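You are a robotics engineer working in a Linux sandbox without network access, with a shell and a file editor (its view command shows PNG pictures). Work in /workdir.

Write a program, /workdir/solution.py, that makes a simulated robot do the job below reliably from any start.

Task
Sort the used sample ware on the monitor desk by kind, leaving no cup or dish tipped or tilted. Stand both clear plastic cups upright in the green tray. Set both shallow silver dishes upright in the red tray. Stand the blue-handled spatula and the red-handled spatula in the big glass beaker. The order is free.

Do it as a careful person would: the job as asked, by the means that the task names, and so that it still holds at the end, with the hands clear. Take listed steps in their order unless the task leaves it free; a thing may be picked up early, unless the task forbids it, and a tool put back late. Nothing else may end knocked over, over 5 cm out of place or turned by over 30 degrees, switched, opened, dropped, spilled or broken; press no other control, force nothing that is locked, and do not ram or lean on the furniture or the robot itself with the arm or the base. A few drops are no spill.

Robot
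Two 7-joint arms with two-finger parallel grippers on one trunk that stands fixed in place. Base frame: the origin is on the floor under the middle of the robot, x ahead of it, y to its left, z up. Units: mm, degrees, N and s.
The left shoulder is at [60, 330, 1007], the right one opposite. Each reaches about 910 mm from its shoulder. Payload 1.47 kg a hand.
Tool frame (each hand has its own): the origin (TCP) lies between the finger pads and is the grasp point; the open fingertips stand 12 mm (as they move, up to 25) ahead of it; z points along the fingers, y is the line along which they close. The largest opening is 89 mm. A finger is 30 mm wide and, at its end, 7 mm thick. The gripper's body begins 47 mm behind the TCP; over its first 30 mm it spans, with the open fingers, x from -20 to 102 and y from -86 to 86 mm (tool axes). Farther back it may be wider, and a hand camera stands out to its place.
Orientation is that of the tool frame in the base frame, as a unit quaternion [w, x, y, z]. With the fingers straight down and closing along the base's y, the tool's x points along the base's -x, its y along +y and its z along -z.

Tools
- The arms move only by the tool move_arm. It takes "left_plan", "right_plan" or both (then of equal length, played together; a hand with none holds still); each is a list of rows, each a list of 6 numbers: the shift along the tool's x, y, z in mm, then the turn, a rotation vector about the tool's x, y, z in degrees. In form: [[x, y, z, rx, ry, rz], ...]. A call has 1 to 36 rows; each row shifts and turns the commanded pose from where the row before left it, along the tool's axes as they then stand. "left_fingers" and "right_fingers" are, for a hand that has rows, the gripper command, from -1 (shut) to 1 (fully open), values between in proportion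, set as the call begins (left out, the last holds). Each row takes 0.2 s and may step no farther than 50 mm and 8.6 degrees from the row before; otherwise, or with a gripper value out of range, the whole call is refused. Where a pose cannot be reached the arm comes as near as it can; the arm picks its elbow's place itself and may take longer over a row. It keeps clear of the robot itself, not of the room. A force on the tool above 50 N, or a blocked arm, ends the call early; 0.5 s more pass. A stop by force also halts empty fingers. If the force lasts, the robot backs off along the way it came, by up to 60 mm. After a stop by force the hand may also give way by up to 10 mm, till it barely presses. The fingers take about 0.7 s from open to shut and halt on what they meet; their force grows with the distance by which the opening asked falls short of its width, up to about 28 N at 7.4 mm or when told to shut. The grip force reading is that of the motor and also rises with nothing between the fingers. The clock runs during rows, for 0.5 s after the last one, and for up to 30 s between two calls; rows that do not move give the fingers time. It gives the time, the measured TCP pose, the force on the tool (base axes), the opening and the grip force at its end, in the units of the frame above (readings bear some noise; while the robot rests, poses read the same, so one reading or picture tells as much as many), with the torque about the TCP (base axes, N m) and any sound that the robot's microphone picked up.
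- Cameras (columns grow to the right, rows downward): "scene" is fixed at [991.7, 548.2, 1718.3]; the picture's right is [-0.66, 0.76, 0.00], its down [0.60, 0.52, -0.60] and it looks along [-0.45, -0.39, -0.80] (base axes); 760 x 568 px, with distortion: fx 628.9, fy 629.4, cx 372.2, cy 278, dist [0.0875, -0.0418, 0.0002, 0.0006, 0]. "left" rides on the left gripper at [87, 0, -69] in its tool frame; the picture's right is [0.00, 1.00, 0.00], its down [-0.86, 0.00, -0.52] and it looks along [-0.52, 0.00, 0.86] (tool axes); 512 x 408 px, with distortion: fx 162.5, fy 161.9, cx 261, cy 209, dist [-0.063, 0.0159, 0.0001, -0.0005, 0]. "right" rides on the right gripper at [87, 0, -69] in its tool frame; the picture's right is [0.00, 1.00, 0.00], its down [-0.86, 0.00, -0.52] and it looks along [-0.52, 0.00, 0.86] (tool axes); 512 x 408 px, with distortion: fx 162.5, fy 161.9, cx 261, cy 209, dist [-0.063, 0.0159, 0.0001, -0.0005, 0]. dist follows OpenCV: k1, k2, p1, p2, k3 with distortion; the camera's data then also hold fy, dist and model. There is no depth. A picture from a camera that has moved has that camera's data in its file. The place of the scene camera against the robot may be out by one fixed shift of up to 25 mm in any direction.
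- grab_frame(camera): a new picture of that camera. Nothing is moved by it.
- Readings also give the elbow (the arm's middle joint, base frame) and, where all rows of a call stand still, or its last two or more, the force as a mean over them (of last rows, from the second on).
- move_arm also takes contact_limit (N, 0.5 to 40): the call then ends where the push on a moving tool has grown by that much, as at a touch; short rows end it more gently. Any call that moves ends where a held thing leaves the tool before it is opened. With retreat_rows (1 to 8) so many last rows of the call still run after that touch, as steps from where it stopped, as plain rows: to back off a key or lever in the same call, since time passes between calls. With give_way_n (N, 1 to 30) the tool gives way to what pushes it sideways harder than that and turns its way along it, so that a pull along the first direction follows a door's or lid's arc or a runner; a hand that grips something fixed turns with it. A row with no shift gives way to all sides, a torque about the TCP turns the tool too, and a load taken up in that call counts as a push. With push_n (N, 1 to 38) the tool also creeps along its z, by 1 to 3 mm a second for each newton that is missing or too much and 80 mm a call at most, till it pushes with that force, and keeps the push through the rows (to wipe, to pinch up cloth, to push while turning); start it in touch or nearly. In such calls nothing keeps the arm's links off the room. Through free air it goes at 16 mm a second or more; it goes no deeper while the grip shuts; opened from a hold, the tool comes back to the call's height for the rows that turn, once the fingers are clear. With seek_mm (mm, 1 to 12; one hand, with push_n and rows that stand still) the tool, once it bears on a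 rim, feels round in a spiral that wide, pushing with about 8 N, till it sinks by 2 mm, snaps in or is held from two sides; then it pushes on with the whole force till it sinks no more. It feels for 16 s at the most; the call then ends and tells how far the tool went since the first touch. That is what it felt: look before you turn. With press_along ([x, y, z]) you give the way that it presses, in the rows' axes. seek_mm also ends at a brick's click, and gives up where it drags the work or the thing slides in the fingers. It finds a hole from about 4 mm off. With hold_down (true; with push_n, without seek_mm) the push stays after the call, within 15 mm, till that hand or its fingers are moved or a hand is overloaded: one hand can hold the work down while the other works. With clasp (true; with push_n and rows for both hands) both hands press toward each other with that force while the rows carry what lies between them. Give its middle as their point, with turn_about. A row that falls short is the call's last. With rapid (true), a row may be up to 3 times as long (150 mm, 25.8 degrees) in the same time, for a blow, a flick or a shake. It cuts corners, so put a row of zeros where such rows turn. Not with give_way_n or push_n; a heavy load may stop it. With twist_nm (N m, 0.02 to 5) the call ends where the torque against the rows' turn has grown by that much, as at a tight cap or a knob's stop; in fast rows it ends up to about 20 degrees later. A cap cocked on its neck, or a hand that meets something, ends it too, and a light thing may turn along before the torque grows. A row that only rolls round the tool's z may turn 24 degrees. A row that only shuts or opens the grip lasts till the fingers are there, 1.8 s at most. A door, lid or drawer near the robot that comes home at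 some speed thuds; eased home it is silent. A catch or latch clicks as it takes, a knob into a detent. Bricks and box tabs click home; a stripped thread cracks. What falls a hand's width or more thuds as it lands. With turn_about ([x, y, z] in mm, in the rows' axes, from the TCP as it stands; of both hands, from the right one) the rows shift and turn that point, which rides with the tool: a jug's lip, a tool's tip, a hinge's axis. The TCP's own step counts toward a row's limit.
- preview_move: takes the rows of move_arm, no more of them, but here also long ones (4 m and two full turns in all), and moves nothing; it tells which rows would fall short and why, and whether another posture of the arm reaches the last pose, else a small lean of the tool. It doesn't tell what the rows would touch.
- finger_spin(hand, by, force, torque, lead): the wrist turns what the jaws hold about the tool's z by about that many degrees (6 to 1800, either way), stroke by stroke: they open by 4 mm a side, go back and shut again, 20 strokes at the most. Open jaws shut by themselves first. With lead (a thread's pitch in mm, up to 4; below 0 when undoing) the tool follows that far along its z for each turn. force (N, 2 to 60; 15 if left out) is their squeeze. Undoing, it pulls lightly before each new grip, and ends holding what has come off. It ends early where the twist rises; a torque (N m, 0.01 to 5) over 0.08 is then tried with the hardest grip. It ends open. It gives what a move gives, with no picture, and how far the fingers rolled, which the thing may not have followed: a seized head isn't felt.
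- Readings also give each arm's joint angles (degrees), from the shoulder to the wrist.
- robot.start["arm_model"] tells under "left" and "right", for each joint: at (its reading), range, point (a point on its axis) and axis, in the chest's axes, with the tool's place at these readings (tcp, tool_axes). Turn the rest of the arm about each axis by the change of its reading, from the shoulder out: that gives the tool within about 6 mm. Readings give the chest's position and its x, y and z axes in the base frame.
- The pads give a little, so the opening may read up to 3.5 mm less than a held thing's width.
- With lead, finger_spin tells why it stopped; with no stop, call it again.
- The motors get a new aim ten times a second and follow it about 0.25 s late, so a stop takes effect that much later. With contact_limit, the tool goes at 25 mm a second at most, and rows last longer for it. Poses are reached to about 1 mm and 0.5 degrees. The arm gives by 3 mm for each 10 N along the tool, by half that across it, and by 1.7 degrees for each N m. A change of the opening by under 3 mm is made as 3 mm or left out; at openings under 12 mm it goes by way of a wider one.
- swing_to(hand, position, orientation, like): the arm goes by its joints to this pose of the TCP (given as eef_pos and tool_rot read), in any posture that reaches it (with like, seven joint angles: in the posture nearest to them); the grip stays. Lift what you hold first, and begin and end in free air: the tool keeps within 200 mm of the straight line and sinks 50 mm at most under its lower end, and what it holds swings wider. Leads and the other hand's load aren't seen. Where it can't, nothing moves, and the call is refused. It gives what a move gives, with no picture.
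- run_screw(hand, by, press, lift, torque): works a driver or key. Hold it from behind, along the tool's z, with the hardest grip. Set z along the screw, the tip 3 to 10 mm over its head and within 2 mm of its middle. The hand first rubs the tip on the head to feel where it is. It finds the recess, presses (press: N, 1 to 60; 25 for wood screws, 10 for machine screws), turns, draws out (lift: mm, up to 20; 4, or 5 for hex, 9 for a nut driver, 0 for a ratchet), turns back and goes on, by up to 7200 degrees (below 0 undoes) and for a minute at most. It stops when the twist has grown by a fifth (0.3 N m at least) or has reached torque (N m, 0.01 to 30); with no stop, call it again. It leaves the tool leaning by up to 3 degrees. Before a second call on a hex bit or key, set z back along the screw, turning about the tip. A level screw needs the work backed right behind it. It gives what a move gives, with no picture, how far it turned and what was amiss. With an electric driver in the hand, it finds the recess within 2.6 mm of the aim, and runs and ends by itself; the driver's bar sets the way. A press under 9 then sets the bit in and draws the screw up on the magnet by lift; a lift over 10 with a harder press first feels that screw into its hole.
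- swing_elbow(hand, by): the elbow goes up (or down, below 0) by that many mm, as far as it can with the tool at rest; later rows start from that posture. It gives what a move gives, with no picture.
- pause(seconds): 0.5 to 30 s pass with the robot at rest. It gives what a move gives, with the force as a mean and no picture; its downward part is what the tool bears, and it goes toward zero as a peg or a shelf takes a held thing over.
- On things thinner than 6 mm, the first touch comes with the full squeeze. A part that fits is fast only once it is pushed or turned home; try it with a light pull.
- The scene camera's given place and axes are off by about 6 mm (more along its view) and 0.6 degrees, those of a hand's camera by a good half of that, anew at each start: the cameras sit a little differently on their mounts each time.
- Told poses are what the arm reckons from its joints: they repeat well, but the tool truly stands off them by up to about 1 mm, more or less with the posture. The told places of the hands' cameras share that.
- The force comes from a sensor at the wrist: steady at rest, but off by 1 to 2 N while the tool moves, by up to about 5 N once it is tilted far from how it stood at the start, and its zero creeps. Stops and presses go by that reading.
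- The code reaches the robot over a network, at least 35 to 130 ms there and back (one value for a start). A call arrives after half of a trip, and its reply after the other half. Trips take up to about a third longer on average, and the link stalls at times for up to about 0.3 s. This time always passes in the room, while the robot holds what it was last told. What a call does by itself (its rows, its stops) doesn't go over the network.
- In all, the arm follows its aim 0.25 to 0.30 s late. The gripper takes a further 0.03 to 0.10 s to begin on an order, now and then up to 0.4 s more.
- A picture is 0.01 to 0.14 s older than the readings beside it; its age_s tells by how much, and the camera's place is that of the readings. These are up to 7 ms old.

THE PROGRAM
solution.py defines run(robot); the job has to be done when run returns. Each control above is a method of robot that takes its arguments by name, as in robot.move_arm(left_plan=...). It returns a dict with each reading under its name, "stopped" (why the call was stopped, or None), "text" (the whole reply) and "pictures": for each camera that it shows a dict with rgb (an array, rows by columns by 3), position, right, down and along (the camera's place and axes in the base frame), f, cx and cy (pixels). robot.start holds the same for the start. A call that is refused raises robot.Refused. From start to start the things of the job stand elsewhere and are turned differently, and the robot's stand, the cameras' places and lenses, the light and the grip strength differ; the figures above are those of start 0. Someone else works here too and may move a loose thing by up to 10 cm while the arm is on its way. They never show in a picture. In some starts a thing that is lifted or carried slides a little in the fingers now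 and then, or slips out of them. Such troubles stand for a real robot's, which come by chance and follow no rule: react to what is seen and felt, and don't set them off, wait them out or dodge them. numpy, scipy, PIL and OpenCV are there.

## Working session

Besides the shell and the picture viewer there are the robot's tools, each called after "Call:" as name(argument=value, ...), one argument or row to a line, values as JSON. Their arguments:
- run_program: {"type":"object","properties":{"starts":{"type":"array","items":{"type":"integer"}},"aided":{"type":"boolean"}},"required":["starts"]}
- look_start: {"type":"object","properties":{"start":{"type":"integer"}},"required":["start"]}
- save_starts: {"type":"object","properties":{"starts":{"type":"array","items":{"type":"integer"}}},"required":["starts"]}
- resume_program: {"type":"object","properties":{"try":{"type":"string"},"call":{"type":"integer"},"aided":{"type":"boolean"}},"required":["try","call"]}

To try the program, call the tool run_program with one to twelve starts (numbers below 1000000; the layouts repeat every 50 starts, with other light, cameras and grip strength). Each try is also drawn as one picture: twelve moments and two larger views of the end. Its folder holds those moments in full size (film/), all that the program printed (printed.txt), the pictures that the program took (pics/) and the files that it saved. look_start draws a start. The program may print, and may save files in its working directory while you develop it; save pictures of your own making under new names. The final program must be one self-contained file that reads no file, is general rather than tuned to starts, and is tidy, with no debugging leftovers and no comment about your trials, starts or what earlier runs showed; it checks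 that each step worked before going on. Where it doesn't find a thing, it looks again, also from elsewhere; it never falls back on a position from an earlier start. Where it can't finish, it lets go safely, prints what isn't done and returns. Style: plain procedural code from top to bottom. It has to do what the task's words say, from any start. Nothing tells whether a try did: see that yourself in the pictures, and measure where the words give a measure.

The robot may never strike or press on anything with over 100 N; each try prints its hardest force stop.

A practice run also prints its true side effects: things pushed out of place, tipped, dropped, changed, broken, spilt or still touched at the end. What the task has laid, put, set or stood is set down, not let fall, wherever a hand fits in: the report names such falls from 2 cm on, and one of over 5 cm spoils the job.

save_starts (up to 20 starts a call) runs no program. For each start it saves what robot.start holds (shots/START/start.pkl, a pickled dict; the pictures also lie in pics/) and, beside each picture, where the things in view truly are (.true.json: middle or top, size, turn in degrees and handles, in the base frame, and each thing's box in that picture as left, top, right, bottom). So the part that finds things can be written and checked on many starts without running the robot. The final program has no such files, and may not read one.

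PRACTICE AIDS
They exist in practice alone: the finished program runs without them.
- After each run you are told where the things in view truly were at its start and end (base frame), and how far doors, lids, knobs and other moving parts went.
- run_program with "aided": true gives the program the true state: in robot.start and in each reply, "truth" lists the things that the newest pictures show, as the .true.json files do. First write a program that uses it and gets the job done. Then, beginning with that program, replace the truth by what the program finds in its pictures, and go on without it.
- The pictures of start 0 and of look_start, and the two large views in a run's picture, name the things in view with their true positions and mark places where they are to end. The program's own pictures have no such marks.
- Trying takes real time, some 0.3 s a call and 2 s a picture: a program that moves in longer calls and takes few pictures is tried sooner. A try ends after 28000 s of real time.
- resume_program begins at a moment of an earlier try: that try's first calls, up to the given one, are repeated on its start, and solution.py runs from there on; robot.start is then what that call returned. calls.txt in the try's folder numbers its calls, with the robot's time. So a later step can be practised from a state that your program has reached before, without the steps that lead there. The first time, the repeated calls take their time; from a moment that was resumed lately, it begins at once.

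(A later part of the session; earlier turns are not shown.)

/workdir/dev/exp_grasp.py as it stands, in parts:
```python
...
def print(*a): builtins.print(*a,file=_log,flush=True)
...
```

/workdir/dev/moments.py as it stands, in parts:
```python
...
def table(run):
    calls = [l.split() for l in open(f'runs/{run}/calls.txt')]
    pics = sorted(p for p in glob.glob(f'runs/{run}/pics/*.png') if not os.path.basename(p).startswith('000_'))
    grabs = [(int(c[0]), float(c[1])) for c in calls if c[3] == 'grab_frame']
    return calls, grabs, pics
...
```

Call:
run_program(
  starts=[242,243,244,245,246,247,248,249],
)

```text
start 242: the program ran to its end; ended at 686 s after 342 calls; force stops 0; side effects: none; picture: runs/029_start242/film.png
truly, at the start (base frame, mm): tall sample cup middle [678.0, -28.0, 828.0], turned 156.0 degrees; passed tray top [637.0, 570.0, 788.0], turned 178.0 degrees; sample cup middle [617.0, 100.0, 821.0], turned 19.0 degrees; weighing dish middle [520.0, 150.0, 793.0], turned -90.0 degrees; rejected tray top [532.0, -303.0, 788.0], turned -43.0 degrees; weighing dish middle [710.0, -130.0, 793.0], turned -90.0 degrees; lab spatula middle [545.0, 14.0, 791.0], turned 26.0 degrees; mixing beaker middle [759.0, 125.0, 831.0], turned 27.0 degrees; lab spatula middle [499.0, -71.0, 791.0], turned 174.0 degrees; rejected tray middle [532.0, -303.0, 796.0], turned -43.0 degrees
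truly, at the end (base frame, mm): tall sample cup middle [671.0, 584.0, 831.0], turned -128.0 degrees; passed tray top [637.0, 570.0, 788.0], turned 178.0 degrees; sample cup middle [581.0, 545.0, 824.0], turned -16.0 degrees; weighing dish middle [512.0, -260.0, 795.0], turned -76.0 degrees; rejected tray top [532.0, -303.0, 788.0], turned -43.0 degrees; weighing dish middle [559.0, -345.0, 795.0], turned -178.0 degrees; lab spatula middle [767.0, 117.0, 855.0], turned 117.0 degrees; mixing beaker middle [759.0, 125.0, 831.0], turned 27.0 degrees; lab spatula middle [768.0, 131.0, 855.0], turned -167.0 degrees; die plug knob middle [713.0, -644.0, 1052.0], slid to 0.0 (shut 0.0, open 35.0); melt flow tester start button middle [569.0, -692.0, 847.0], slid to -0.0 (shut 0.0, open 4.0); melt flow tester heat button middle [569.0, -726.0, 847.0], slid to -0.0 (shut 0.0, open 4.0); melt flow tester purge button middle [569.0, -760.0, 847.0], slid to -0.0 (shut 0.0, open 4.0)
truly, parts that move: die plug knob slides from 0 (shut) to 35 (open) mm: 0 at the start, 0 to 0 on the way, 0 at the end; melt flow tester start button slides from 0 (shut) to 4 (open) mm: -0 at the start, -0 to -0 on the way, -0 at the end; melt flow tester heat button slides from 0 (shut) to 4 (open) mm: -0 at the start, -0 to -0 on the way, -0 at the end; melt flow tester purge button slides from 0 (shut) to 4 (open) mm: -0 at the start, -0 to -0 on the way, -0 at the end; computer power button slides from 0 (shut) to 4 (open) mm: -0 at the start, -0 to -0 on the way, -0 at the end; melt flow tester cut button slides from 0 (shut) to 4 (open) mm: -0 at the start, -0 to -0 on the way, -0 at the end; melt flow tester power switch turns from 0 (shut) to 24 (open) degrees: -0 at the start, -0 to -0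 on the way, -0 at the end; near chair seat turns from 0 (shut) to 360 (open) degrees: -0 at the start, -0 to -0 on the way, -0 at the end
All the ware is sorted.

start 243: the program ran to its end; ended at 368 s after 200 calls; force stops 0; side effects: none; picture: runs/029_start243/film.png
truly, at the start (base frame, mm): tall sample cup middle [645.0, 75.0, 828.0], turned -56.0 degrees; passed tray top [653.0, 575.0, 788.0], turned -86.0 degrees; sample cup middle [617.0, 223.0, 821.0], turned 132.0 degrees; weighing dish middle [520.0, 150.0, 793.0], turned -90.0 degrees; rejected tray top [596.0, -343.0, 788.0], turned -9.0 degrees; weighing dish middle [710.0, -130.0, 793.0], turned -90.0 degrees; lab spatula middle [530.0, 30.0, 791.0], turned -90.0 degrees; mixing beaker middle [495.0, 265.0, 831.0], turned 26.0 degrees; lab spatula middle [530.0, -50.0, 791.0], turned 0.0 degrees
truly, at the end (base frame, mm): tall sample cup middle [662.0, 614.0, 831.0], turned 20.0 degrees; passed tray top [653.0, 575.0, 788.0], turned -86.0 degrees; sample cup middle [649.0, 538.0, 824.0], turned -168.0 degrees; weighing dish middle [644.0, -357.0, 795.0], turned 152.0 degrees; rejected tray top [596.0, -343.0, 788.0], turned -9.0 degrees; weighing dish middle [551.0, -352.0, 795.0], turned 150.0 degrees; lab spatula middle [500.0, 274.0, 854.0], turned -101.0 degrees; mixing beaker middle [495.0, 265.0, 831.0], turned 25.0 degrees; lab spatula middle [491.0, 252.0, 853.0], turned 79.0 degrees; melt flow tester start button middle [569.0, -692.0, 847.0], slid to -0.0 (shut 0.0, open 4.0); melt flow tester heat button middle [569.0, -726.0, 847.0], slid to -0.0 (shut 0.0, open 4.0); melt flow tester purge button middle [569.0, -760.0, 847.0], slid to -0.0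 (shut 0.0, open 4.0)
truly, parts that move: melt flow tester start button slides from 0 (shut) to 4 (open) mm: -0 at the start, -0 to -0 on the way, -0 at the end; melt flow tester heat button slides from 0 (shut) to 4 (open) mm: -0 at the start, -0 to -0 on the way, -0 at the end; melt flow tester purge button slides from 0 (shut) to 4 (open) mm: -0 at the start, -0 to -0 on the way, -0 at the end; computer power button slides from 0 (shut) to 4 (open) mm: -0 at the start, -0 to -0 on the way, -0 at the end; melt flow tester cut button slides from 0 (shut) to 4 (open) mm: -0 at the start, -0 to -0 on the way, -0 at the end; melt flow tester power switch turns from 0 (shut) to 24 (open) degrees: -0 at the start, -0 to -0 on the way, -0 at the end; near chair seat turns from 0 (shut) to 360 (open) degrees: -0 at the start, -0 to -0 on the way, -0 at the end; far chair seat turns from 0 (shut) to 360 (open) degrees: -0 at the start, -0 to -0 on the way, -0 at the end
All the ware is sorted.

start 244: the program ran to its end; ended at 353 s after 192 calls; force stops 0; side effects: none; picture: runs/029_start244/film.png
truly, at the start (base frame, mm): tall sample cup middle [661.0, -130.0, 828.0], turned 47.0 degrees; passed tray top [603.0, 364.0, 788.0], turned -144.0 degrees; sample cup middle [661.0, -14.0, 821.0], turned 171.0 degrees; weighing dish middle [520.0, 50.0, 793.0], turned -90.0 degrees; rejected tray top [529.0, -412.0, 788.0], turned -6.0 degrees; weighing dish middle [710.0, -230.0, 793.0], turned -90.0 degrees; lab spatula middle [513.0, -44.0, 791.0], turned 169.0 degrees; mixing beaker middle [753.0, 98.0, 831.0], turned -75.0 degrees; lab spatula middle [512.0, -133.0, 791.0], turned -145.0 degrees
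truly, at the end (base frame, mm): tall sample cup middle [620.0, 395.0, 831.0], turned 33.0 degrees; passed tray top [603.0, 364.0, 788.0], turned -144.0 degrees; sample cup middle [577.0, 334.0, 824.0], turned -99.0 degrees; weighing dish middle [485.0, -423.0, 795.0], turned 165.0 degrees; rejected tray top [529.0, -412.0, 788.0], turned -6.0 degrees; weighing dish middle [576.0, -404.0, 795.0], turned -89.0 degrees; lab spatula middle [750.0, 105.0, 862.0], turned 179.0 degrees; mixing beaker middle [753.0, 98.0, 831.0], turned -75.0 degrees; lab spatula middle [762.0, 104.0, 855.0], turned -140.0 degrees; rejected tray middle [529.0, -412.0, 796.0], turned -6.0 degrees
truly, parts that move: die plug knob slides from 0 (shut) to 35 (open) mm: 0 at the start, 0 to 0 on the way, 0 at the end; computer power button slides from 0 (shut) to 4 (open) mm: -0 at the start, -0 to -0 on the way, -0 at the end; melt flow tester start button slides from 0 (shut) to 4 (open) mm: -0 at the start, -0 to -0 on the way, -0 at the end; melt flow tester heat button slides from 0 (shut) to 4 (open) mm: -0 at the start, -0 to -0 on the way, -0 at the end; near chair seat turns from 0 (shut) to 360 (open) degrees: -0 at the start, -0 to -0 on the way, -0 at the end; left desk outlet switch turns from 0 (shut) to 24 (open) degrees: 24 at the start, 24 to 24 on the way, 24 at the end
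All the ware is sorted.

start 245: the program ran to its end; ended at 441 s after 251 calls; force stops 0; side effects: none; picture: runs/029_start245/film.png
truly, at the start (base frame, mm): tall sample cup middle [723.0, 60.0, 828.0], turned -90.0 degrees; passed tray top [704.0, 585.0, 788.0], turned -93.0 degrees; sample cup middle [616.0, 268.0, 821.0], turned 108.0 degrees; weighing dish middle [526.0, 217.0, 793.0], turned 178.0 degrees; rejected tray top [581.0, -252.0, 788.0], turned -125.0 degrees; weighing dish middle [760.0, -80.0, 793.0], turned -90.0 degrees; lab spatula middle [603.0, -90.0, 791.0], turned -179.0 degrees; mixing beaker middle [564.0, 374.0, 831.0], turned 48.0 degrees; lab spatula middle [674.0, 42.0, 791.0], turned -83.0 degrees; melt flow tester start button middle [619.0, -642.0, 847.0], slid to -0.0 (shut 0.0, open 4.0); melt flow tester heat button middle [619.0, -676.0, 847.0], slid to -0.0 (shut 0.0, open 4.0); melt flow tester cut button middle [619.0, -744.0, 847.0], slid to -0.0 (shut 0.0, open 4.0); melt flow tester power switch middle [618.0, -777.0, 846.0], turned to -0.0 degrees (shut 0.0, open 24.0); rejected tray middle [581.0, -252.0, 796.0], turned -125.0 degrees
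truly, at the end (base frame, mm): tall sample cup middle [717.0, 620.0, 831.0], turned -47.0 degrees; passed tray top [704.0, 585.0, 788.0], turned -93.0 degrees; sample cup middle [702.0, 545.0, 824.0], turned 120.0 degrees; weighing dish middle [545.0, -277.0, 795.0], turned -47.0 degrees; rejected tray top [581.0, -252.0, 788.0], turned -125.0 degrees; weighing dish middle [623.0, -221.0, 795.0], turned -147.0 degrees; lab spatula middle [548.0, 380.0, 859.0], turned -82.0 degrees; mixing beaker middle [564.0, 374.0, 831.0], turned 48.0 degrees; lab spatula middle [563.0, 385.0, 854.0], turned -79.0 degrees
truly, parts that move: melt flow tester start button slides from 0 (shut) to 4 (open) mm: -0 at the start, -0 to -0 on the way, -0 at the end; melt flow tester heat button slides from 0 (shut) to 4 (open) mm: -0 at the start, -0 to -0 on the way, -0 at the end; melt flow tester cut button slides from 0 (shut) to 4 (open) mm: -0 at the start, -0 to -0 on the way, -0 at the end; melt flow tester power switch turns from 0 (shut) to 24 (open) degrees: -0 at the start, -0 to -0 on the way, -0 at the end; computer power button slides from 0 (shut) to 4 (open) mm: -0 at the start, -0 to -0 on the way, -0 at the end; melt flow tester purge button slides from 0 (shut) to 4 (open) mm: -0 at the start, -0 to -0 on the way, -0 at the end; near chair seat turns from 0 (shut) to 360 (open) degrees: -0 at the start, -0 to -0 on the way, -0 at the end; far chair seat turns from 0 (shut) to 360 (open) degrees: -0 at the start, -0 to -0 on the way, -0 at the end
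All the ware is sorted.

start 246: the program ran to its end; ended at 337 s after 198 calls; force stops 0; side effects: none; picture: runs/029_start246/film.png
truly, at the start (base frame, mm): tall sample cup middle [562.0, 66.0, 828.0], turned 111.0 degrees; passed tray top [545.0, 450.0, 788.0], turned -122.0 degrees; sample cup middle [663.0, 203.0, 821.0], turned 47.0 degrees; weighing dish middle [520.0, 150.0, 793.0], turned -90.0 degrees; rejected tray top [677.0, -382.0, 788.0], turned -15.0 degrees; weighing dish middle [710.0, -130.0, 793.0], turned -90.0 degrees; lab spatula middle [548.0, -25.0, 791.0], turned -31.0 degrees; mixing beaker middle [762.0, 380.0, 831.0], turned -116.0 degrees; lab spatula middle [529.0, -115.0, 791.0], turned -2.0 degrees; passed tray middle [545.0, 450.0, 796.0], turned -122.0 degrees
truly, at the end (base frame, mm): tall sample cup middle [575.0, 480.0, 831.0], turned 113.0 degrees; passed tray top [545.0, 450.0, 788.0], turned -122.0 degrees; sample cup middle [520.0, 423.0, 824.0], turned 61.0 degrees; weighing dish middle [631.0, -380.0, 795.0], turned 31.0 degrees; rejected tray top [677.0, -382.0, 788.0], turned -15.0 degrees; weighing dish middle [719.0, -405.0, 795.0], turned -88.0 degrees; lab spatula middle [761.0, 391.0, 856.0], turned -115.0 degrees; mixing beaker middle [762.0, 380.0, 831.0], turned -116.0 degrees; lab spatula middle [773.0, 385.0, 856.0], turned -128.0 degrees; die plug knob middle [713.0, -644.0, 1052.0], slid to 0.0 (shut 0.0, open 35.0); melt flow tester start button middle [569.0, -692.0, 847.0], slid to -0.0 (shut 0.0, open 4.0); passed tray middle [545.0, 450.0, 796.0], turned -122.0 degrees; melt flow tester heat button middle [569.0, -726.0, 847.0], slid to -0.0 (shut 0.0, open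 4.0); melt flow tester purge button middle [569.0, -760.0, 847.0], slid to -0.0 (shut 0.0, open 4.0)
truly, parts that move: die plug knob slides from 0 (shut) to 35 (open) mm: 0 at the start, 0 to 0 on the way, 0 at the end; melt flow tester start button slides from 0 (shut) to 4 (open) mm: -0 at the start, -0 to -0 on the way, -0 at the end; melt flow tester heat button slides from 0 (shut) to 4 (open) mm: -0 at the start, -0 to -0 on the way, -0 at the end; melt flow tester purge button slides from 0 (shut) to 4 (open) mm: -0 at the start, -0 to -0 on the way, -0 at the end; computer power button slides from 0 (shut) to 4 (open) mm: -0 at the start, -0 to -0 on the way, -0 at the end; melt flow tester cut button slides from 0 (shut) to 4 (open) mm: -0 at the start, -0 to -0 on the way, -0 at the end; near chair seat turns from 0 (shut) to 360 (open) degrees: -0 at the start, -0 to -0 on the way, -0 at the end; left desk outlet switch turns from 0 (shut) to 24 (open) degrees: 24 at the start, 24 to 24 on the way, 24 at the end
All the ware is sorted.

start 247: the program ran to its end; ended at 333 s after 187 calls; force stops 0; side effects: none; picture: runs/029_start247/film.png
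truly, at the start (base frame, mm): tall sample cup middle [645.0, -74.0, 828.0], turned -3.0 degrees; passed tray top [510.0, 284.0, 788.0], turned 109.0 degrees; sample cup middle [610.0, 51.0, 821.0], turned 32.0 degrees; weighing dish middle [490.0, 84.0, 793.0], turned -87.0 degrees; rejected tray top [675.0, -395.0, 788.0], turned -85.0 degrees; weighing dish middle [710.0, -230.0, 793.0], turned -90.0 degrees; lab spatula middle [514.0, -120.0, 791.0], turned 13.0 degrees; mixing beaker middle [760.0, 0.0, 831.0], turned -147.0 degrees; lab spatula middle [536.0, -177.0, 791.0], turned 173.0 degrees
truly, at the end (base frame, mm): tall sample cup middle [506.0, 325.0, 831.0], turned -3.0 degrees; passed tray top [510.0, 284.0, 788.0], turned 109.0 degrees; sample cup middle [515.0, 247.0, 824.0], turned -28.0 degrees; weighing dish middle [682.0, -347.0, 795.0], turned -162.0 degrees; rejected tray top [675.0, -395.0, 788.0], turned -85.0 degrees; weighing dish middle [695.0, -438.0, 795.0], turned -106.0 degrees; lab spatula middle [763.0, 3.0, 860.0], turned 133.0 degrees; mixing beaker middle [760.0, 0.0, 831.0], turned -147.0 degrees; lab spatula middle [769.0, -7.0, 854.0], turned 158.0 degrees
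truly, parts that move: computer power button slides from 0 (shut) to 4 (open) mm: -0 at the start, -0 to -0 on the way, -0 at the end; melt flow tester start button slides from 0 (shut) to 4 (open) mm: -0 at the start, -0 to -0 on the way, -0 at the end; melt flow tester heat button slides from 0 (shut) to 4 (open) mm: -0 at the start, -0 to -0 on the way, -0 at the end; near chair seat turns from 0 (shut) to 360 (open) degrees: -0 at the start, -0 to -0 on the way, -0 at the end; left desk outlet switch turns from 0 (shut) to 24 (open) degrees: 24 at the start, 24 to 24 on the way, 24 at the end; die plug knob slides from 0 (shut) to 35 (open) mm: 0 at the start, 0 to 0 on the way, 0 at the end
All the ware is sorted.

start 248: the program ran to its end; ended at 545 s after 304 calls; force stops 0; side effects: none; picture: runs/029_start248/film.png
truly, at the start (base frame, mm): tall sample cup middle [581.0, -43.0, 828.0], turned -58.0 degrees; passed tray top [556.0, 444.0, 788.0], turned 66.0 degrees; sample cup middle [618.0, 96.0, 821.0], turned -176.0 degrees; weighing dish middle [527.0, 157.0, 793.0], turned -6.0 degrees; rejected tray top [543.0, -444.0, 788.0], turned 172.0 degrees; weighing dish middle [710.0, -230.0, 793.0], turned -90.0 degrees; lab spatula middle [549.0, -272.0, 791.0], turned -71.0 degrees; mixing beaker middle [756.0, 338.0, 831.0], turned -96.0 degrees; lab spatula middle [630.0, -196.0, 791.0], turned 100.0 degrees
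truly, at the end (base frame, mm): tall sample cup middle [579.0, 476.0, 831.0], turned -58.0 degrees; passed tray top [556.0, 444.0, 788.0], turned 66.0 degrees; sample cup middle [533.0, 413.0, 824.0], turned -85.0 degrees; weighing dish middle [502.0, -426.0, 795.0], turned 23.0 degrees; rejected tray top [543.0, -444.0, 788.0], turned 172.0 degrees; weighing dish middle [586.0, -466.0, 795.0], turned -126.0 degrees; lab spatula middle [764.0, 345.0, 855.0], turned -127.0 degrees; mixing beaker middle [756.0, 338.0, 831.0], turned -96.0 degrees; lab spatula middle [750.0, 353.0, 858.0], turned -121.0 degrees; rejected tray middle [543.0, -444.0, 796.0], turned 172.0 degrees; passed tray middle [556.0, 444.0, 796.0], turned 66.0 degrees; die plug knob middle [713.0, -744.0, 1052.0], slid to 0.0 (shut 0.0, open 35.0)
truly, parts that move: die plug knob slides from 0 (shut) to 35 (open) mm: 0 at the start, 0 to 0 on the way, 0 at the end; computer power button slides from 0 (shut) to 4 (open) mm: -0 at the start, -0 to -0 on the way, -0 at the end; melt flow tester start button slides from 0 (shut) to 4 (open) mm: -0 at the start, -0 to -0 on the way, -0 at the end; melt flow tester heat button slides from 0 (shut) to 4 (open) mm: -0 at the start, -0 to -0 on the way, -0 at the end; near chair seat turns from 0 (shut) to 360 (open) degrees: -0 at the start, -0 to -0 on the way, -0 at the end; far chair seat turns from 0 (shut) to 360 (open) degrees: -0 at the start, -0 to -0 on the way, -0 at the end
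All the ware is sorted.

start 249: the program ran to its end; ended at 508 s after 282 calls; force stops 0; side effects: none; picture: runs/029_start249/film.png
truly, at the start (base frame, mm): tall sample cup middle [673.0, -190.0, 828.0], turned -90.0 degrees; passed tray top [583.0, 299.0, 788.0], turned 79.0 degrees; sample cup middle [654.0, 48.0, 821.0], turned -81.0 degrees; weighing dish middle [543.0, 83.0, 793.0], turned 86.0 degrees; rejected tray top [536.0, -355.0, 788.0], turned 172.0 degrees; weighing dish middle [710.0, -330.0, 793.0], turned -90.0 degrees; lab spatula middle [593.0, -97.0, 791.0], turned 96.0 degrees; mixing beaker middle [740.0, -68.0, 831.0], turned -19.0 degrees; lab spatula middle [483.0, -115.0, 791.0], turned -136.0 degrees; passed tray middle [583.0, 299.0, 796.0], turned 79.0 degrees; melt flow tester start button middle [569.0, -892.0, 847.0], slid to -0.0 (shut 0.0, open 4.0)
truly, at the end (base frame, mm): tall sample cup middle [599.0, 338.0, 831.0], turned 3.0 degrees; passed tray top [583.0, 299.0, 788.0], turned 79.0 degrees; sample cup middle [573.0, 263.0, 824.0], turned -155.0 degrees; weighing dish middle [495.0, -336.0, 795.0], turned 116.0 degrees; rejected tray top [536.0, -355.0, 788.0], turned 172.0 degrees; weighing dish middle [581.0, -376.0, 795.0], turned -132.0 degrees; lab spatula middle [748.0, -74.0, 855.0], turned 155.0 degrees; mixing beaker middle [740.0, -68.0, 831.0], turned -19.0 degrees; lab spatula middle [756.0, -57.0, 859.0], turned -177.0 degrees; rejected tray middle [536.0, -355.0, 796.0], turned 172.0 degrees
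truly, parts that move: melt flow tester start button slides from 0 (shut) to 4 (open) mm: -0 at the start, -0 to -0 on the way, -0 at the end; computer power button slides from 0 (shut) to 4 (open) mm: -0 at the start, -0 to -0 on the way, -0 at the end; near chair seat turns from 0 (shut) to 360 (open) degrees: -0 at the start, -0 to -0 on the way, -0 at the end; far chair seat turns from 0 (shut) to 360 (open) degrees: -0 at the start, -0 to -0 on the way, -0 at the end; die plug knob slides from 0 (shut) to 35 (open) mm: 0 at the start, 0 to 0 on the way, 0 at the end
All the ware is sorted.
```

```bash
cd /workdir; cat dev/moments.py; cat dev/callpics.py; python3 dev/moments.py 029_start242 029_start243 029_start244 029_start245 029_start246 029_start247 029_start248 029_start249
```

```text
"""usage: moments.py RUN out.png call call ...  -> montage of the pictures taken at these grab_frame calls"""
import sys, glob, os
import cv2, numpy as np
def table(run):
    calls = [l.split() for l in open(f'runs/{run}/calls.txt')]
    pics = sorted(p for p in glob.glob(f'runs/{run}/pics/*.png') if not os.path.basename(p).startswith('000_'))
    grabs = [(int(c[0]), float(c[1])) for c in calls if c[3] == 'grab_frame']
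    return calls, grabs, pics
if __name__ == '__main__':
    import re
    for run in sys.argv[1:]:
        calls, grabs, pics = table(run)
        s = ''.join({'grab_frame': 'G', 'swing_to': 's', 'move_arm': 'm'}.get(c[3], '?') for c in calls)
        print(run, len(grabs), len(pics))
        for m in re.finditer(r's+(mmG[mG]*)', s):
            t = m.group(1)
            print('   ', m.start(1) + 1, m.end(1), calls[m.start(1)][1], t, '' if t == 'mmGmGmmGmmGmGmGmmmmG' else '  <<<')
import sys, cv2, numpy as np
sys.path.insert(0, 'dev')
from moments import table
rows = []
for spec in sys.argv[2:]:
    run, lo, hi = spec.split(':')
    calls, grabs, pics = table(run)
    tiles = []
    for (n, t), p in zip(grabs, pics):
        if int(lo) <= n <= int(hi):
            im = cv2.resize(cv2.imread(p), (384, 306), interpolation=cv2.INTER_AREA)
            cv2.putText(im, f'{run[4:]} call {n} {t:.0f}s {p.split("_")[-1][:-4]}', (4, 16), 0, 0.5, (0, 255, 255), 1)
            tiles.append(im)
    tiles = (tiles + [np.zeros((306, 384, 3), np.uint8)] * 4)[:4]
    rows.append(np.hstack(tiles))
cv2.imwrite(sys.argv[1], np.vstack(rows))
029_start242 115 115
    28 47 75.7 mmGmGmmGmmGmGmGmmmmG 
    49 63 111.6 mmGmGmmGmmGmmmG   <<<
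    90 109 199.7 mmGmGmmGmmGmGmGmmmmG 
    111 130 246.1 mmGmGmmGmmGmGmGmmmmG 
    135 154 291.7 mmGmGmmGmmGmGmGmmmmG 
    158 172 341.7 mmGmGmmGmmGmmmG   <<<
    202 216 439.4 mmGmGmmGmmGmmmG   <<<
    246 265 534.5 mmGmGmmGmmGmGmGmmmmG 
    293 312 610.3 mmGmGmmGmmGmGmGmmmmG 
029_start243 62 62
    28 47 66.7 mmGmGmmGmmGmGmGmmmmG 
    49 68 100.5 mmGmGmmGmmGmGmGmmmmG 
    73 92 141.9 mmGmGmmGmmGmGmGmmmmG 
    95 114 184.3 mmGmGmmGmmGmGmGmmmmG 
    119 122 228.0 mmGm   <<<
    125 144 245.8 mmGmGmmGmmGmGmGmmmmG 
    148 167 286.1 mmGmGmmGmmGmGmGmmmmG 
029_start244 61 61
    28 47 65.7 mmGmGmmGmmGmGmGmmmmG 
    49 68 102.3 mmGmGmmGmmGmGmGmmmmG 
    72 91 138.9 mmGmGmmGmmGmGmGmmmmG 
    93 112 179.8 mmGmGmmGmmGmGmGmmmmG 
    117 136 222.8 mmGmGmmGmmGmGmGmmmmG 
    141 160 267.0 mmGmGmmGmmGmGmGmmmmG 
029_start245 80 80
    30 49 64.4 mmGmGmmGmmGmGmGmmmmG 
    51 70 97.8 mmGmGmmGmmGmGmGmmmmG 
    75 80 136.2 mmGmGm   <<<
    82 104 154.3 mmGmGmmGmmGmGmGGmGmmmmG   <<<
    109 128 202.3 mmGmGmmGmmGmGmGmmmmG 
    133 150 251.8 mmGmGmmGmmGmGmmmmG   <<<
    155 169 292.8 mmGmGmmGmmGmmmG   <<<
    201 220 364.6 mmGmGmmGmmGmGmGmmmmG 
029_start246 63 63
    28 47 65.1 mmGmGmmGmmGmGmGmmmmG 
    49 54 98.9 mmGmGm   <<<
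    56 75 109.2 mmGmGmmGmmGmGmGmmmmG 
    80 99 146.1 mmGmGmmGmmGmGmGmmmmG 
    101 120 180.3 mmGmGmmGmmGmGmGmmmmG 
    125 144 221.5 mmGmGmmGmmGmGmGmmmmG 
    147 166 259.9 mmGmGmmGmmGmGmGmmmmG 
029_start247 60 60
    28 47 67.9 mmGmGmmGmmGmGmGmmmmG 
    49 68 104.7 mmGmGmmGmmGmGmGmmmmG 
    72 91 141.7 mmGmGmmGmmGmGmGmmmmG 
    93 112 177.0 mmGmGmmGmmGmGmGmmmmG 
    114 133 213.6 mmGmGmmGmmGmGmGmmmmG 
    138 157 257.7 mmGmGmmGmmGmGmGmmmmG 
029_start248 100 100
    28 47 66.5 mmGmGmmGmmGmGmGmmmmG 
    49 68 102.6 mmGmGmmGmmGmGmGmmmmG 
    72 91 140.3 mmGmGmmGmmGmGmGmmmmG 
    93 112 186.0 mmGmGmmGmmGmGmGmmmmG 
    117 136 233.7 mmGmGmmGmmGmGmGmmmmG 
    141 160 288.5 mmGmGmmGmmGmGmGmmmmG 
    164 183 326.3 mmGmGmmGmmGmGmGmmmmG 
    214 225 407.8 mmGmGmmGmmmG   <<<
    256 273 472.2 mmGmGmmGmmGmGmmmmG   <<<
029_start249 92 92
    28 47 75.5 mmGmGmmGmmGmGmGmmmmG 
    49 68 111.1 mmGmGmmGmmGmGmGmmmmG 
    73 92 148.0 mmGmGmmGmmGmGmGmmmmG 
    94 108 188.5 mmGmGmmGmmGmmmG   <<<
    140 157 267.9 mmGmGmmGmmGmGmmmmG   <<<
    160 179 304.3 mmGmGmmGmmGmGmGmmmmG 
    184 198 351.4 mmGmGmmGmmGmmmG   <<<
    232 251 428.1 mmGmGmmGmmGmGmGmmmmG 
```

View /workdir/runs/029_start242/film.png

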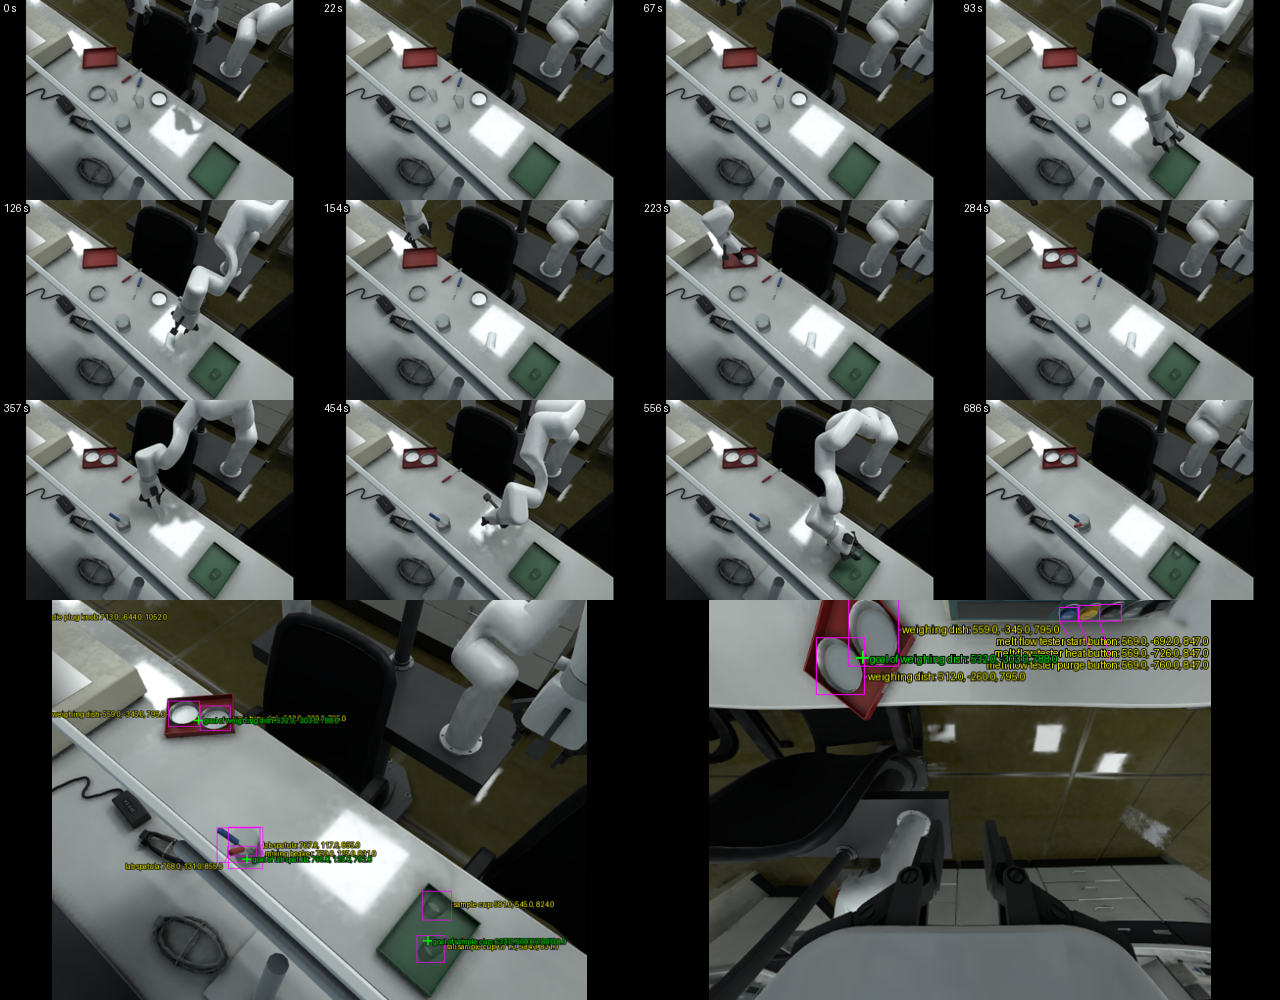

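```bash
cd /workdir; python3 dev/callpics.py /tmp/c1.png 029_start242:53:63 029_start242:162:172 029_start242:206:216 029_start242:253:265; python3 dev/callpics.py /tmp/c2.png 029_start245:159:169 029_start248:148:160 029_start248:171:183 029_start248:214:225;  python3 dev/callpics.py /tmp/c3.png 029_start249:98:108 029_start249:188:198 029_start248:124:136 029_start245:92:104
```

```text
(no output)
```

View /tmp/c1.png

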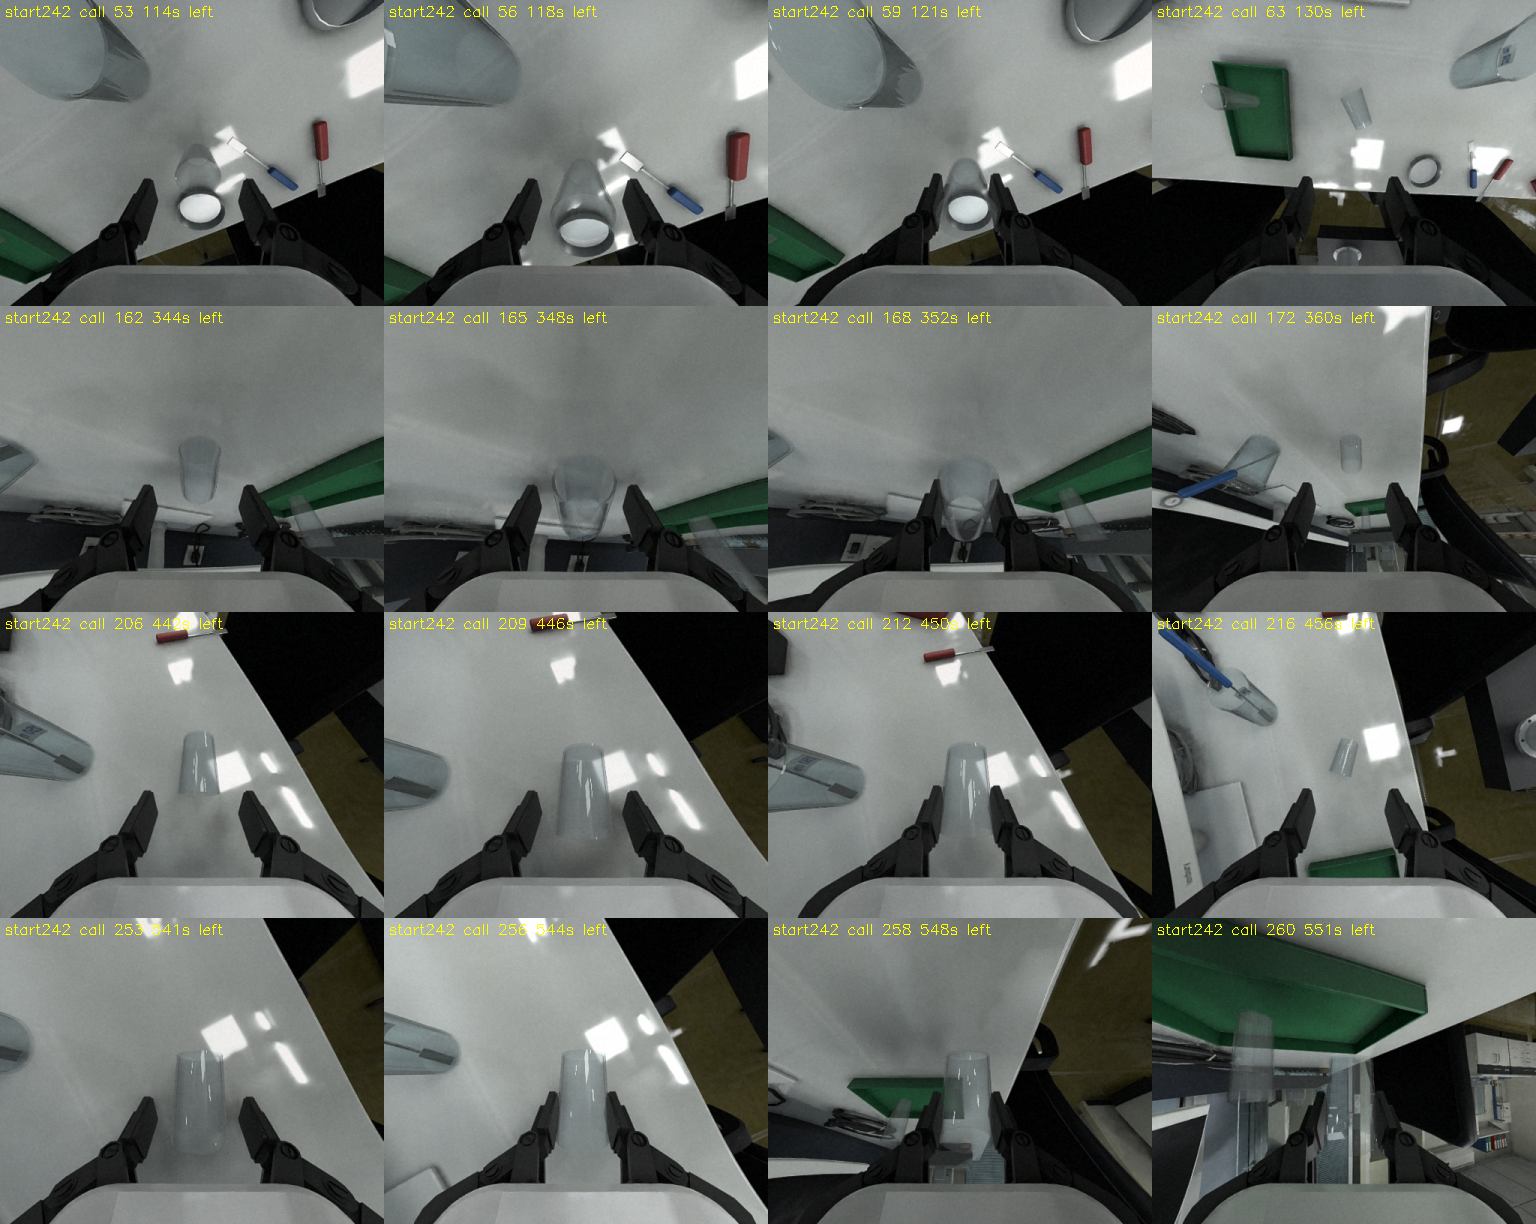

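View /tmp/c2.png

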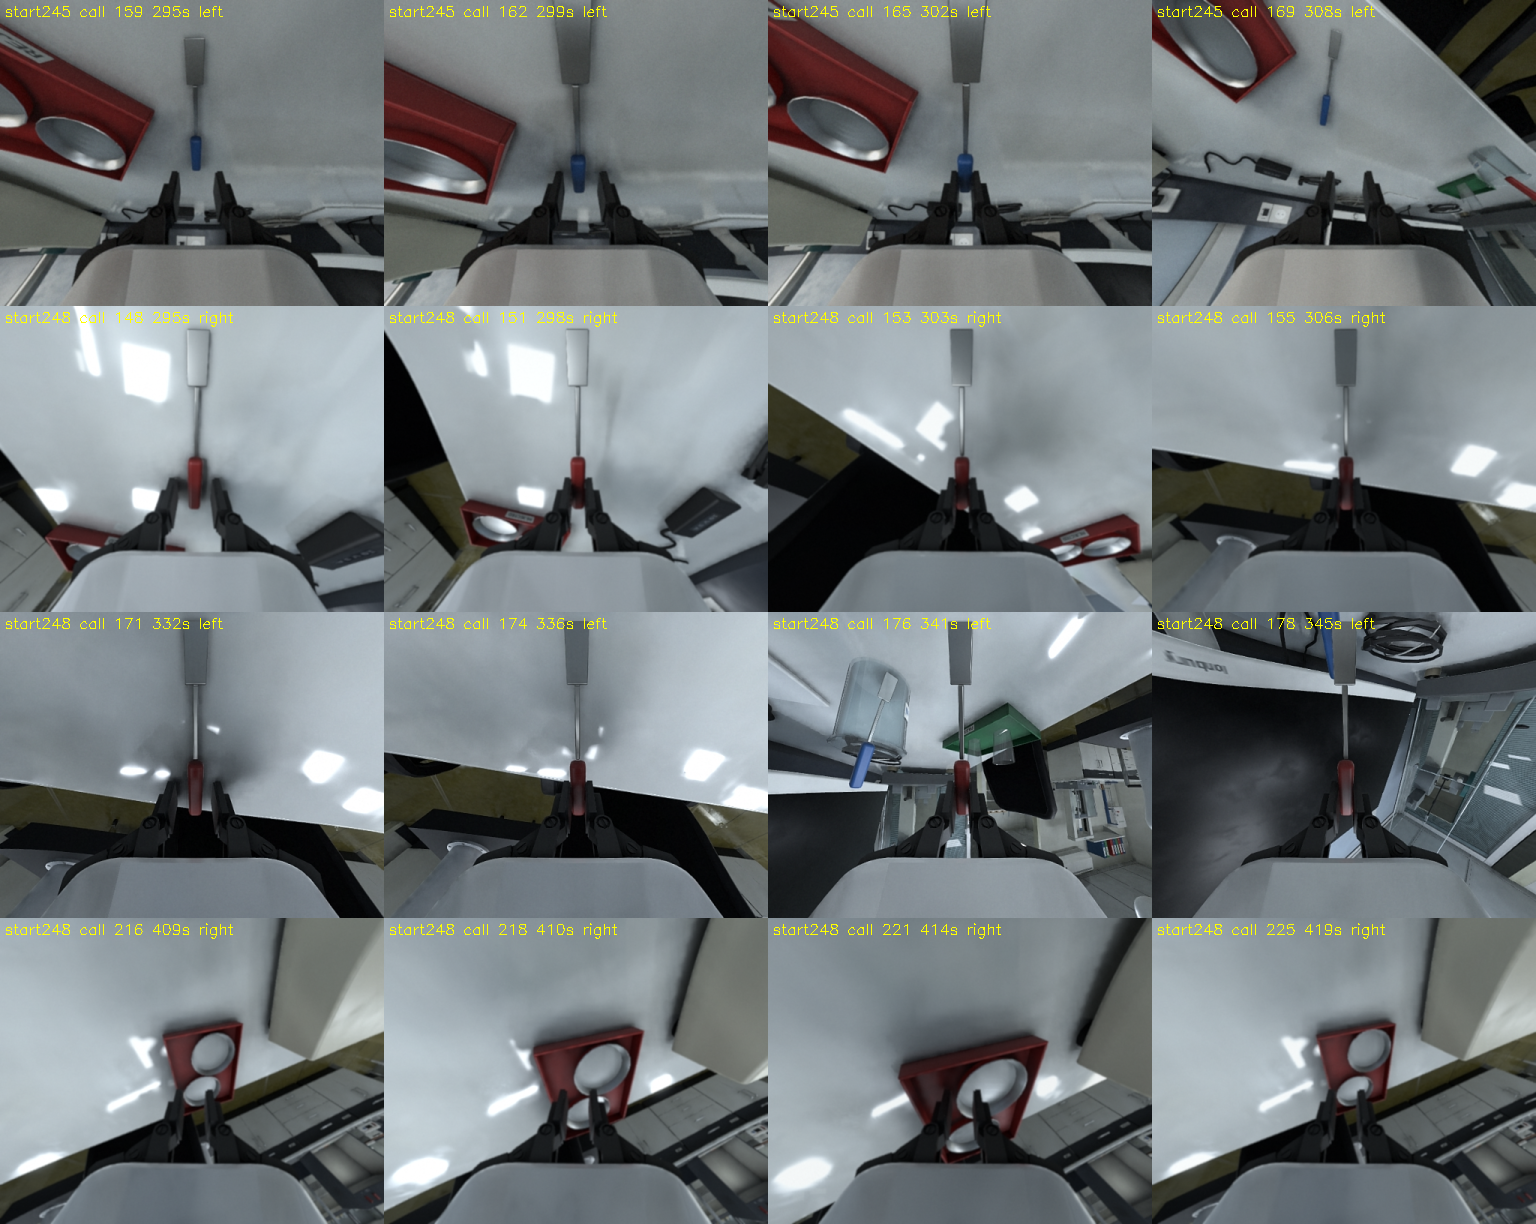

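View /tmp/c3.png

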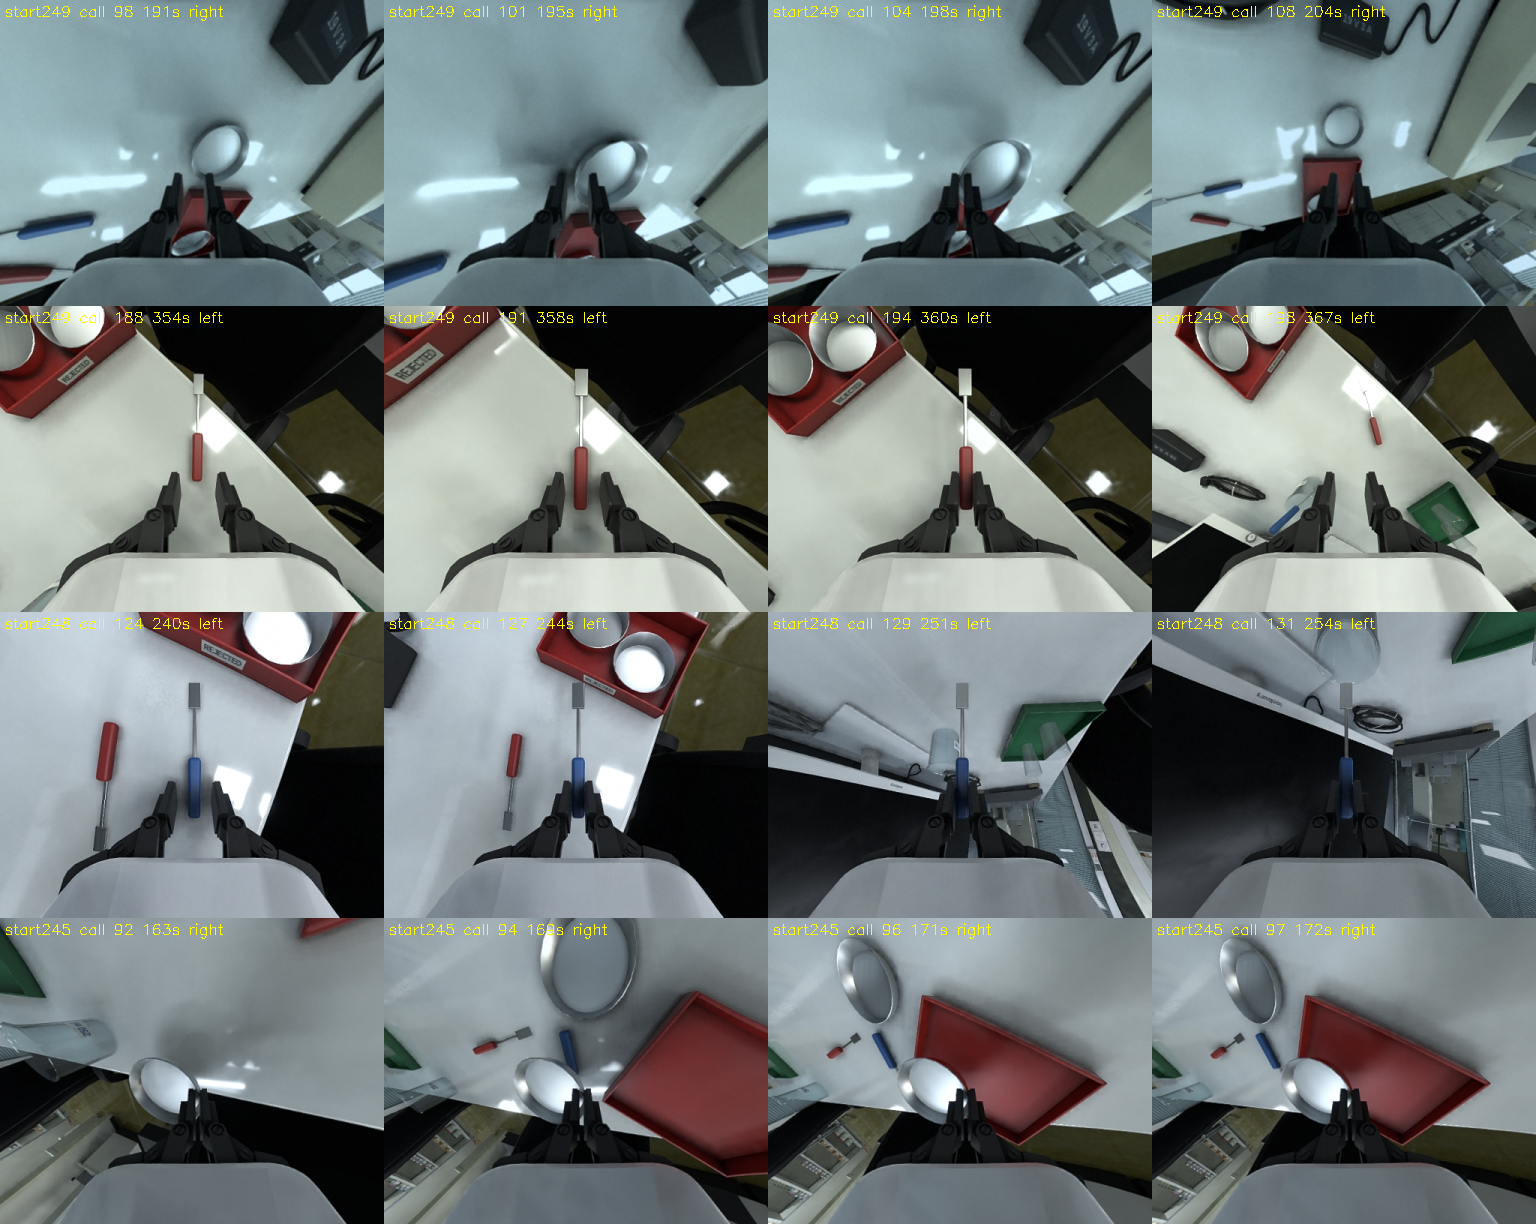

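```bash
cd /workdir; ls runs/029_start242; sed -n '56,64p;165,173p;209,217p' runs/029_start242/calls.txt | cut -c1-260; echo; sed -n '93,113p;208,226p;256,274p' runs/029_start248/calls.txt | cut -c1-220; cat runs/029_start248/printed.txt; ls runs/029_start248/pics | head -5; cat runs/029_start248/pics/$(ls runs/029_start248/pics | grep json | sed -n 10p)
```

```text
calls.txt
film
film.png
pics
printed.txt
solution.py
56 118.0 s grab_frame
57 120.1 s move_arm
58 121.3 s move_arm
59 121.3 s grab_frame
60 126.2 s move_arm
61 127.8 s move_arm
62 129.6 s move_arm
63 129.7 s grab_frame
64 131.5 s swing_to
165 348.2 s grab_frame
166 350.3 s move_arm
167 351.5 s move_arm
168 351.5 s grab_frame
169 356.6 s move_arm
170 358.0 s move_arm
171 360.4 s move_arm
172 360.5 s grab_frame
173 364.0 s swing_to
209 445.6 s grab_frame
210 448.6 s move_arm
211 449.8 s move_arm
212 449.9 s grab_frame
213 452.7 s move_arm
214 454.1 s move_arm
215 455.9 s move_arm
216 456.0 s grab_frame
217 459.7 s swing_to

93 186.0 s move_arm
94 186.9 s move_arm
95 187.0 s grab_frame
96 188.7 s move_arm
97 188.8 s grab_frame
98 189.8 s move_arm
99 192.5 s move_arm
100 192.6 s grab_frame
101 194.4 s move_arm
102 195.7 s move_arm
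103 195.8 s grab_frame
104 200.0 s move_arm
105 200.1 s grab_frame
106 202.9 s move_arm
107 203.0 s grab_frame
108 204.2 s move_arm
109 207.6 s move_arm
110 209.0 s move_arm
111 210.9 s move_arm
112 211.0 s grab_frame
113 227.5 s swing_to
208 392.0 s grab_frame
209 395.7 s swing_to
210 395.8 s grab_frame
211 398.5 s swing_to
212 398.6 s grab_frame
213 405.5 s swing_to
214 407.8 s move_arm
215 408.7 s move_arm
216 408.8 s grab_frame
217 410.3 s move_arm
218 410.4 s grab_frame
219 411.5 s move_arm
220 414.0 s move_arm
221 414.1 s grab_frame
222 415.9 s move_arm
223 417.3 s move_arm
224 419.2 s move_arm
225 419.3 s grab_frame
226 421.2 s swing_to
256 472.2 s move_arm
257 473.1 s move_arm
258 473.1 s grab_frame
259 474.6 s move_arm
260 474.7 s grab_frame
261 475.9 s move_arm
262 478.4 s move_arm
263 478.5 s grab_frame
264 480.4 s move_arm
265 481.6 s move_arm
266 481.7 s grab_frame
267 486.1 s move_arm
268 486.2 s grab_frame
269 487.3 s move_arm
270 491.0 s move_arm
271 492.4 s move_arm
272 494.3 s move_arm
273 494.4 s grab_frame
274 496.1 s swing_to
All the ware is sorted.
000_left.json
000_left.png
000_right.json
000_right.png
000_scene.json
{"position": [584.0, -102.3, 1083.0], "right": [0.9402, -0.3407, 0.0016], "down": [-0.3188, -0.8779, 0.3573], "along": [-0.1203, -0.3365, -0.934], "f": 162.5, "cx": 261.0, "cy": 209.0, "fy": 161.9, "dist": [-0.063, 0.0159, 0.0001, -0.0005, 0], "model": "radial", "age_s": 0.039}
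```

```bash
cd /workdir; python3 dev/callpics.py /tmp/c1.png 029_start248:103:112 029_start248:119:127 029_start248:196:212 029_start248:240:250 029_start248:263:273; python3 - <<'E'
import sys;sys.path.insert(0,'dev')
from moments import table
c,g,p=table('029_start248')
print([(n,q.split('/')[-1]) for (n,t),q in zip(g,p) if n>180])
E
```

```text
[(183, '212_left.png'), (187, '216_left.png'), (189, '219_left.png'), (192, '222_left.png'), (195, '225_left.png'), (197, '227_left.png'), (199, '229_left.png'), (203, '234_right.png'), (205, '236_right.png'), (208, '239_right.png'), (210, '241_right.png'), (212, '243_right.png'), (216, '248_right.png'), (218, '250_right.png'), (221, '253_right.png'), (225, '257_right.png'), (229, '261_left.png'), (231, '263_left.png'), (234, '267_left.png'), (237, '270_left.png'), (239, '272_left.png'), (241, '274_left.png'), (245, '278_right.png'), (247, '280_right.png'), (250, '284_right.png'), (252, '286_right.png'), (254, '288_right.png'), (258, '292_right.png'), (260, '294_right.png'), (263, '298_right.png'), (266, '301_right.png'), (268, '303_right.png'), (273, '308_right.png'), (277, '312_left.png'), (279, '315_left.png'), (282, '318_left.png'), (285, '321_left.png'), (287, '323_left.png'), (289, '325_left.png'), (293, '329_right.png'), (295, '331_right.png'), (298, '335_right.png'), (300, '337_right.png'), (302, '339_right.png')]
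```

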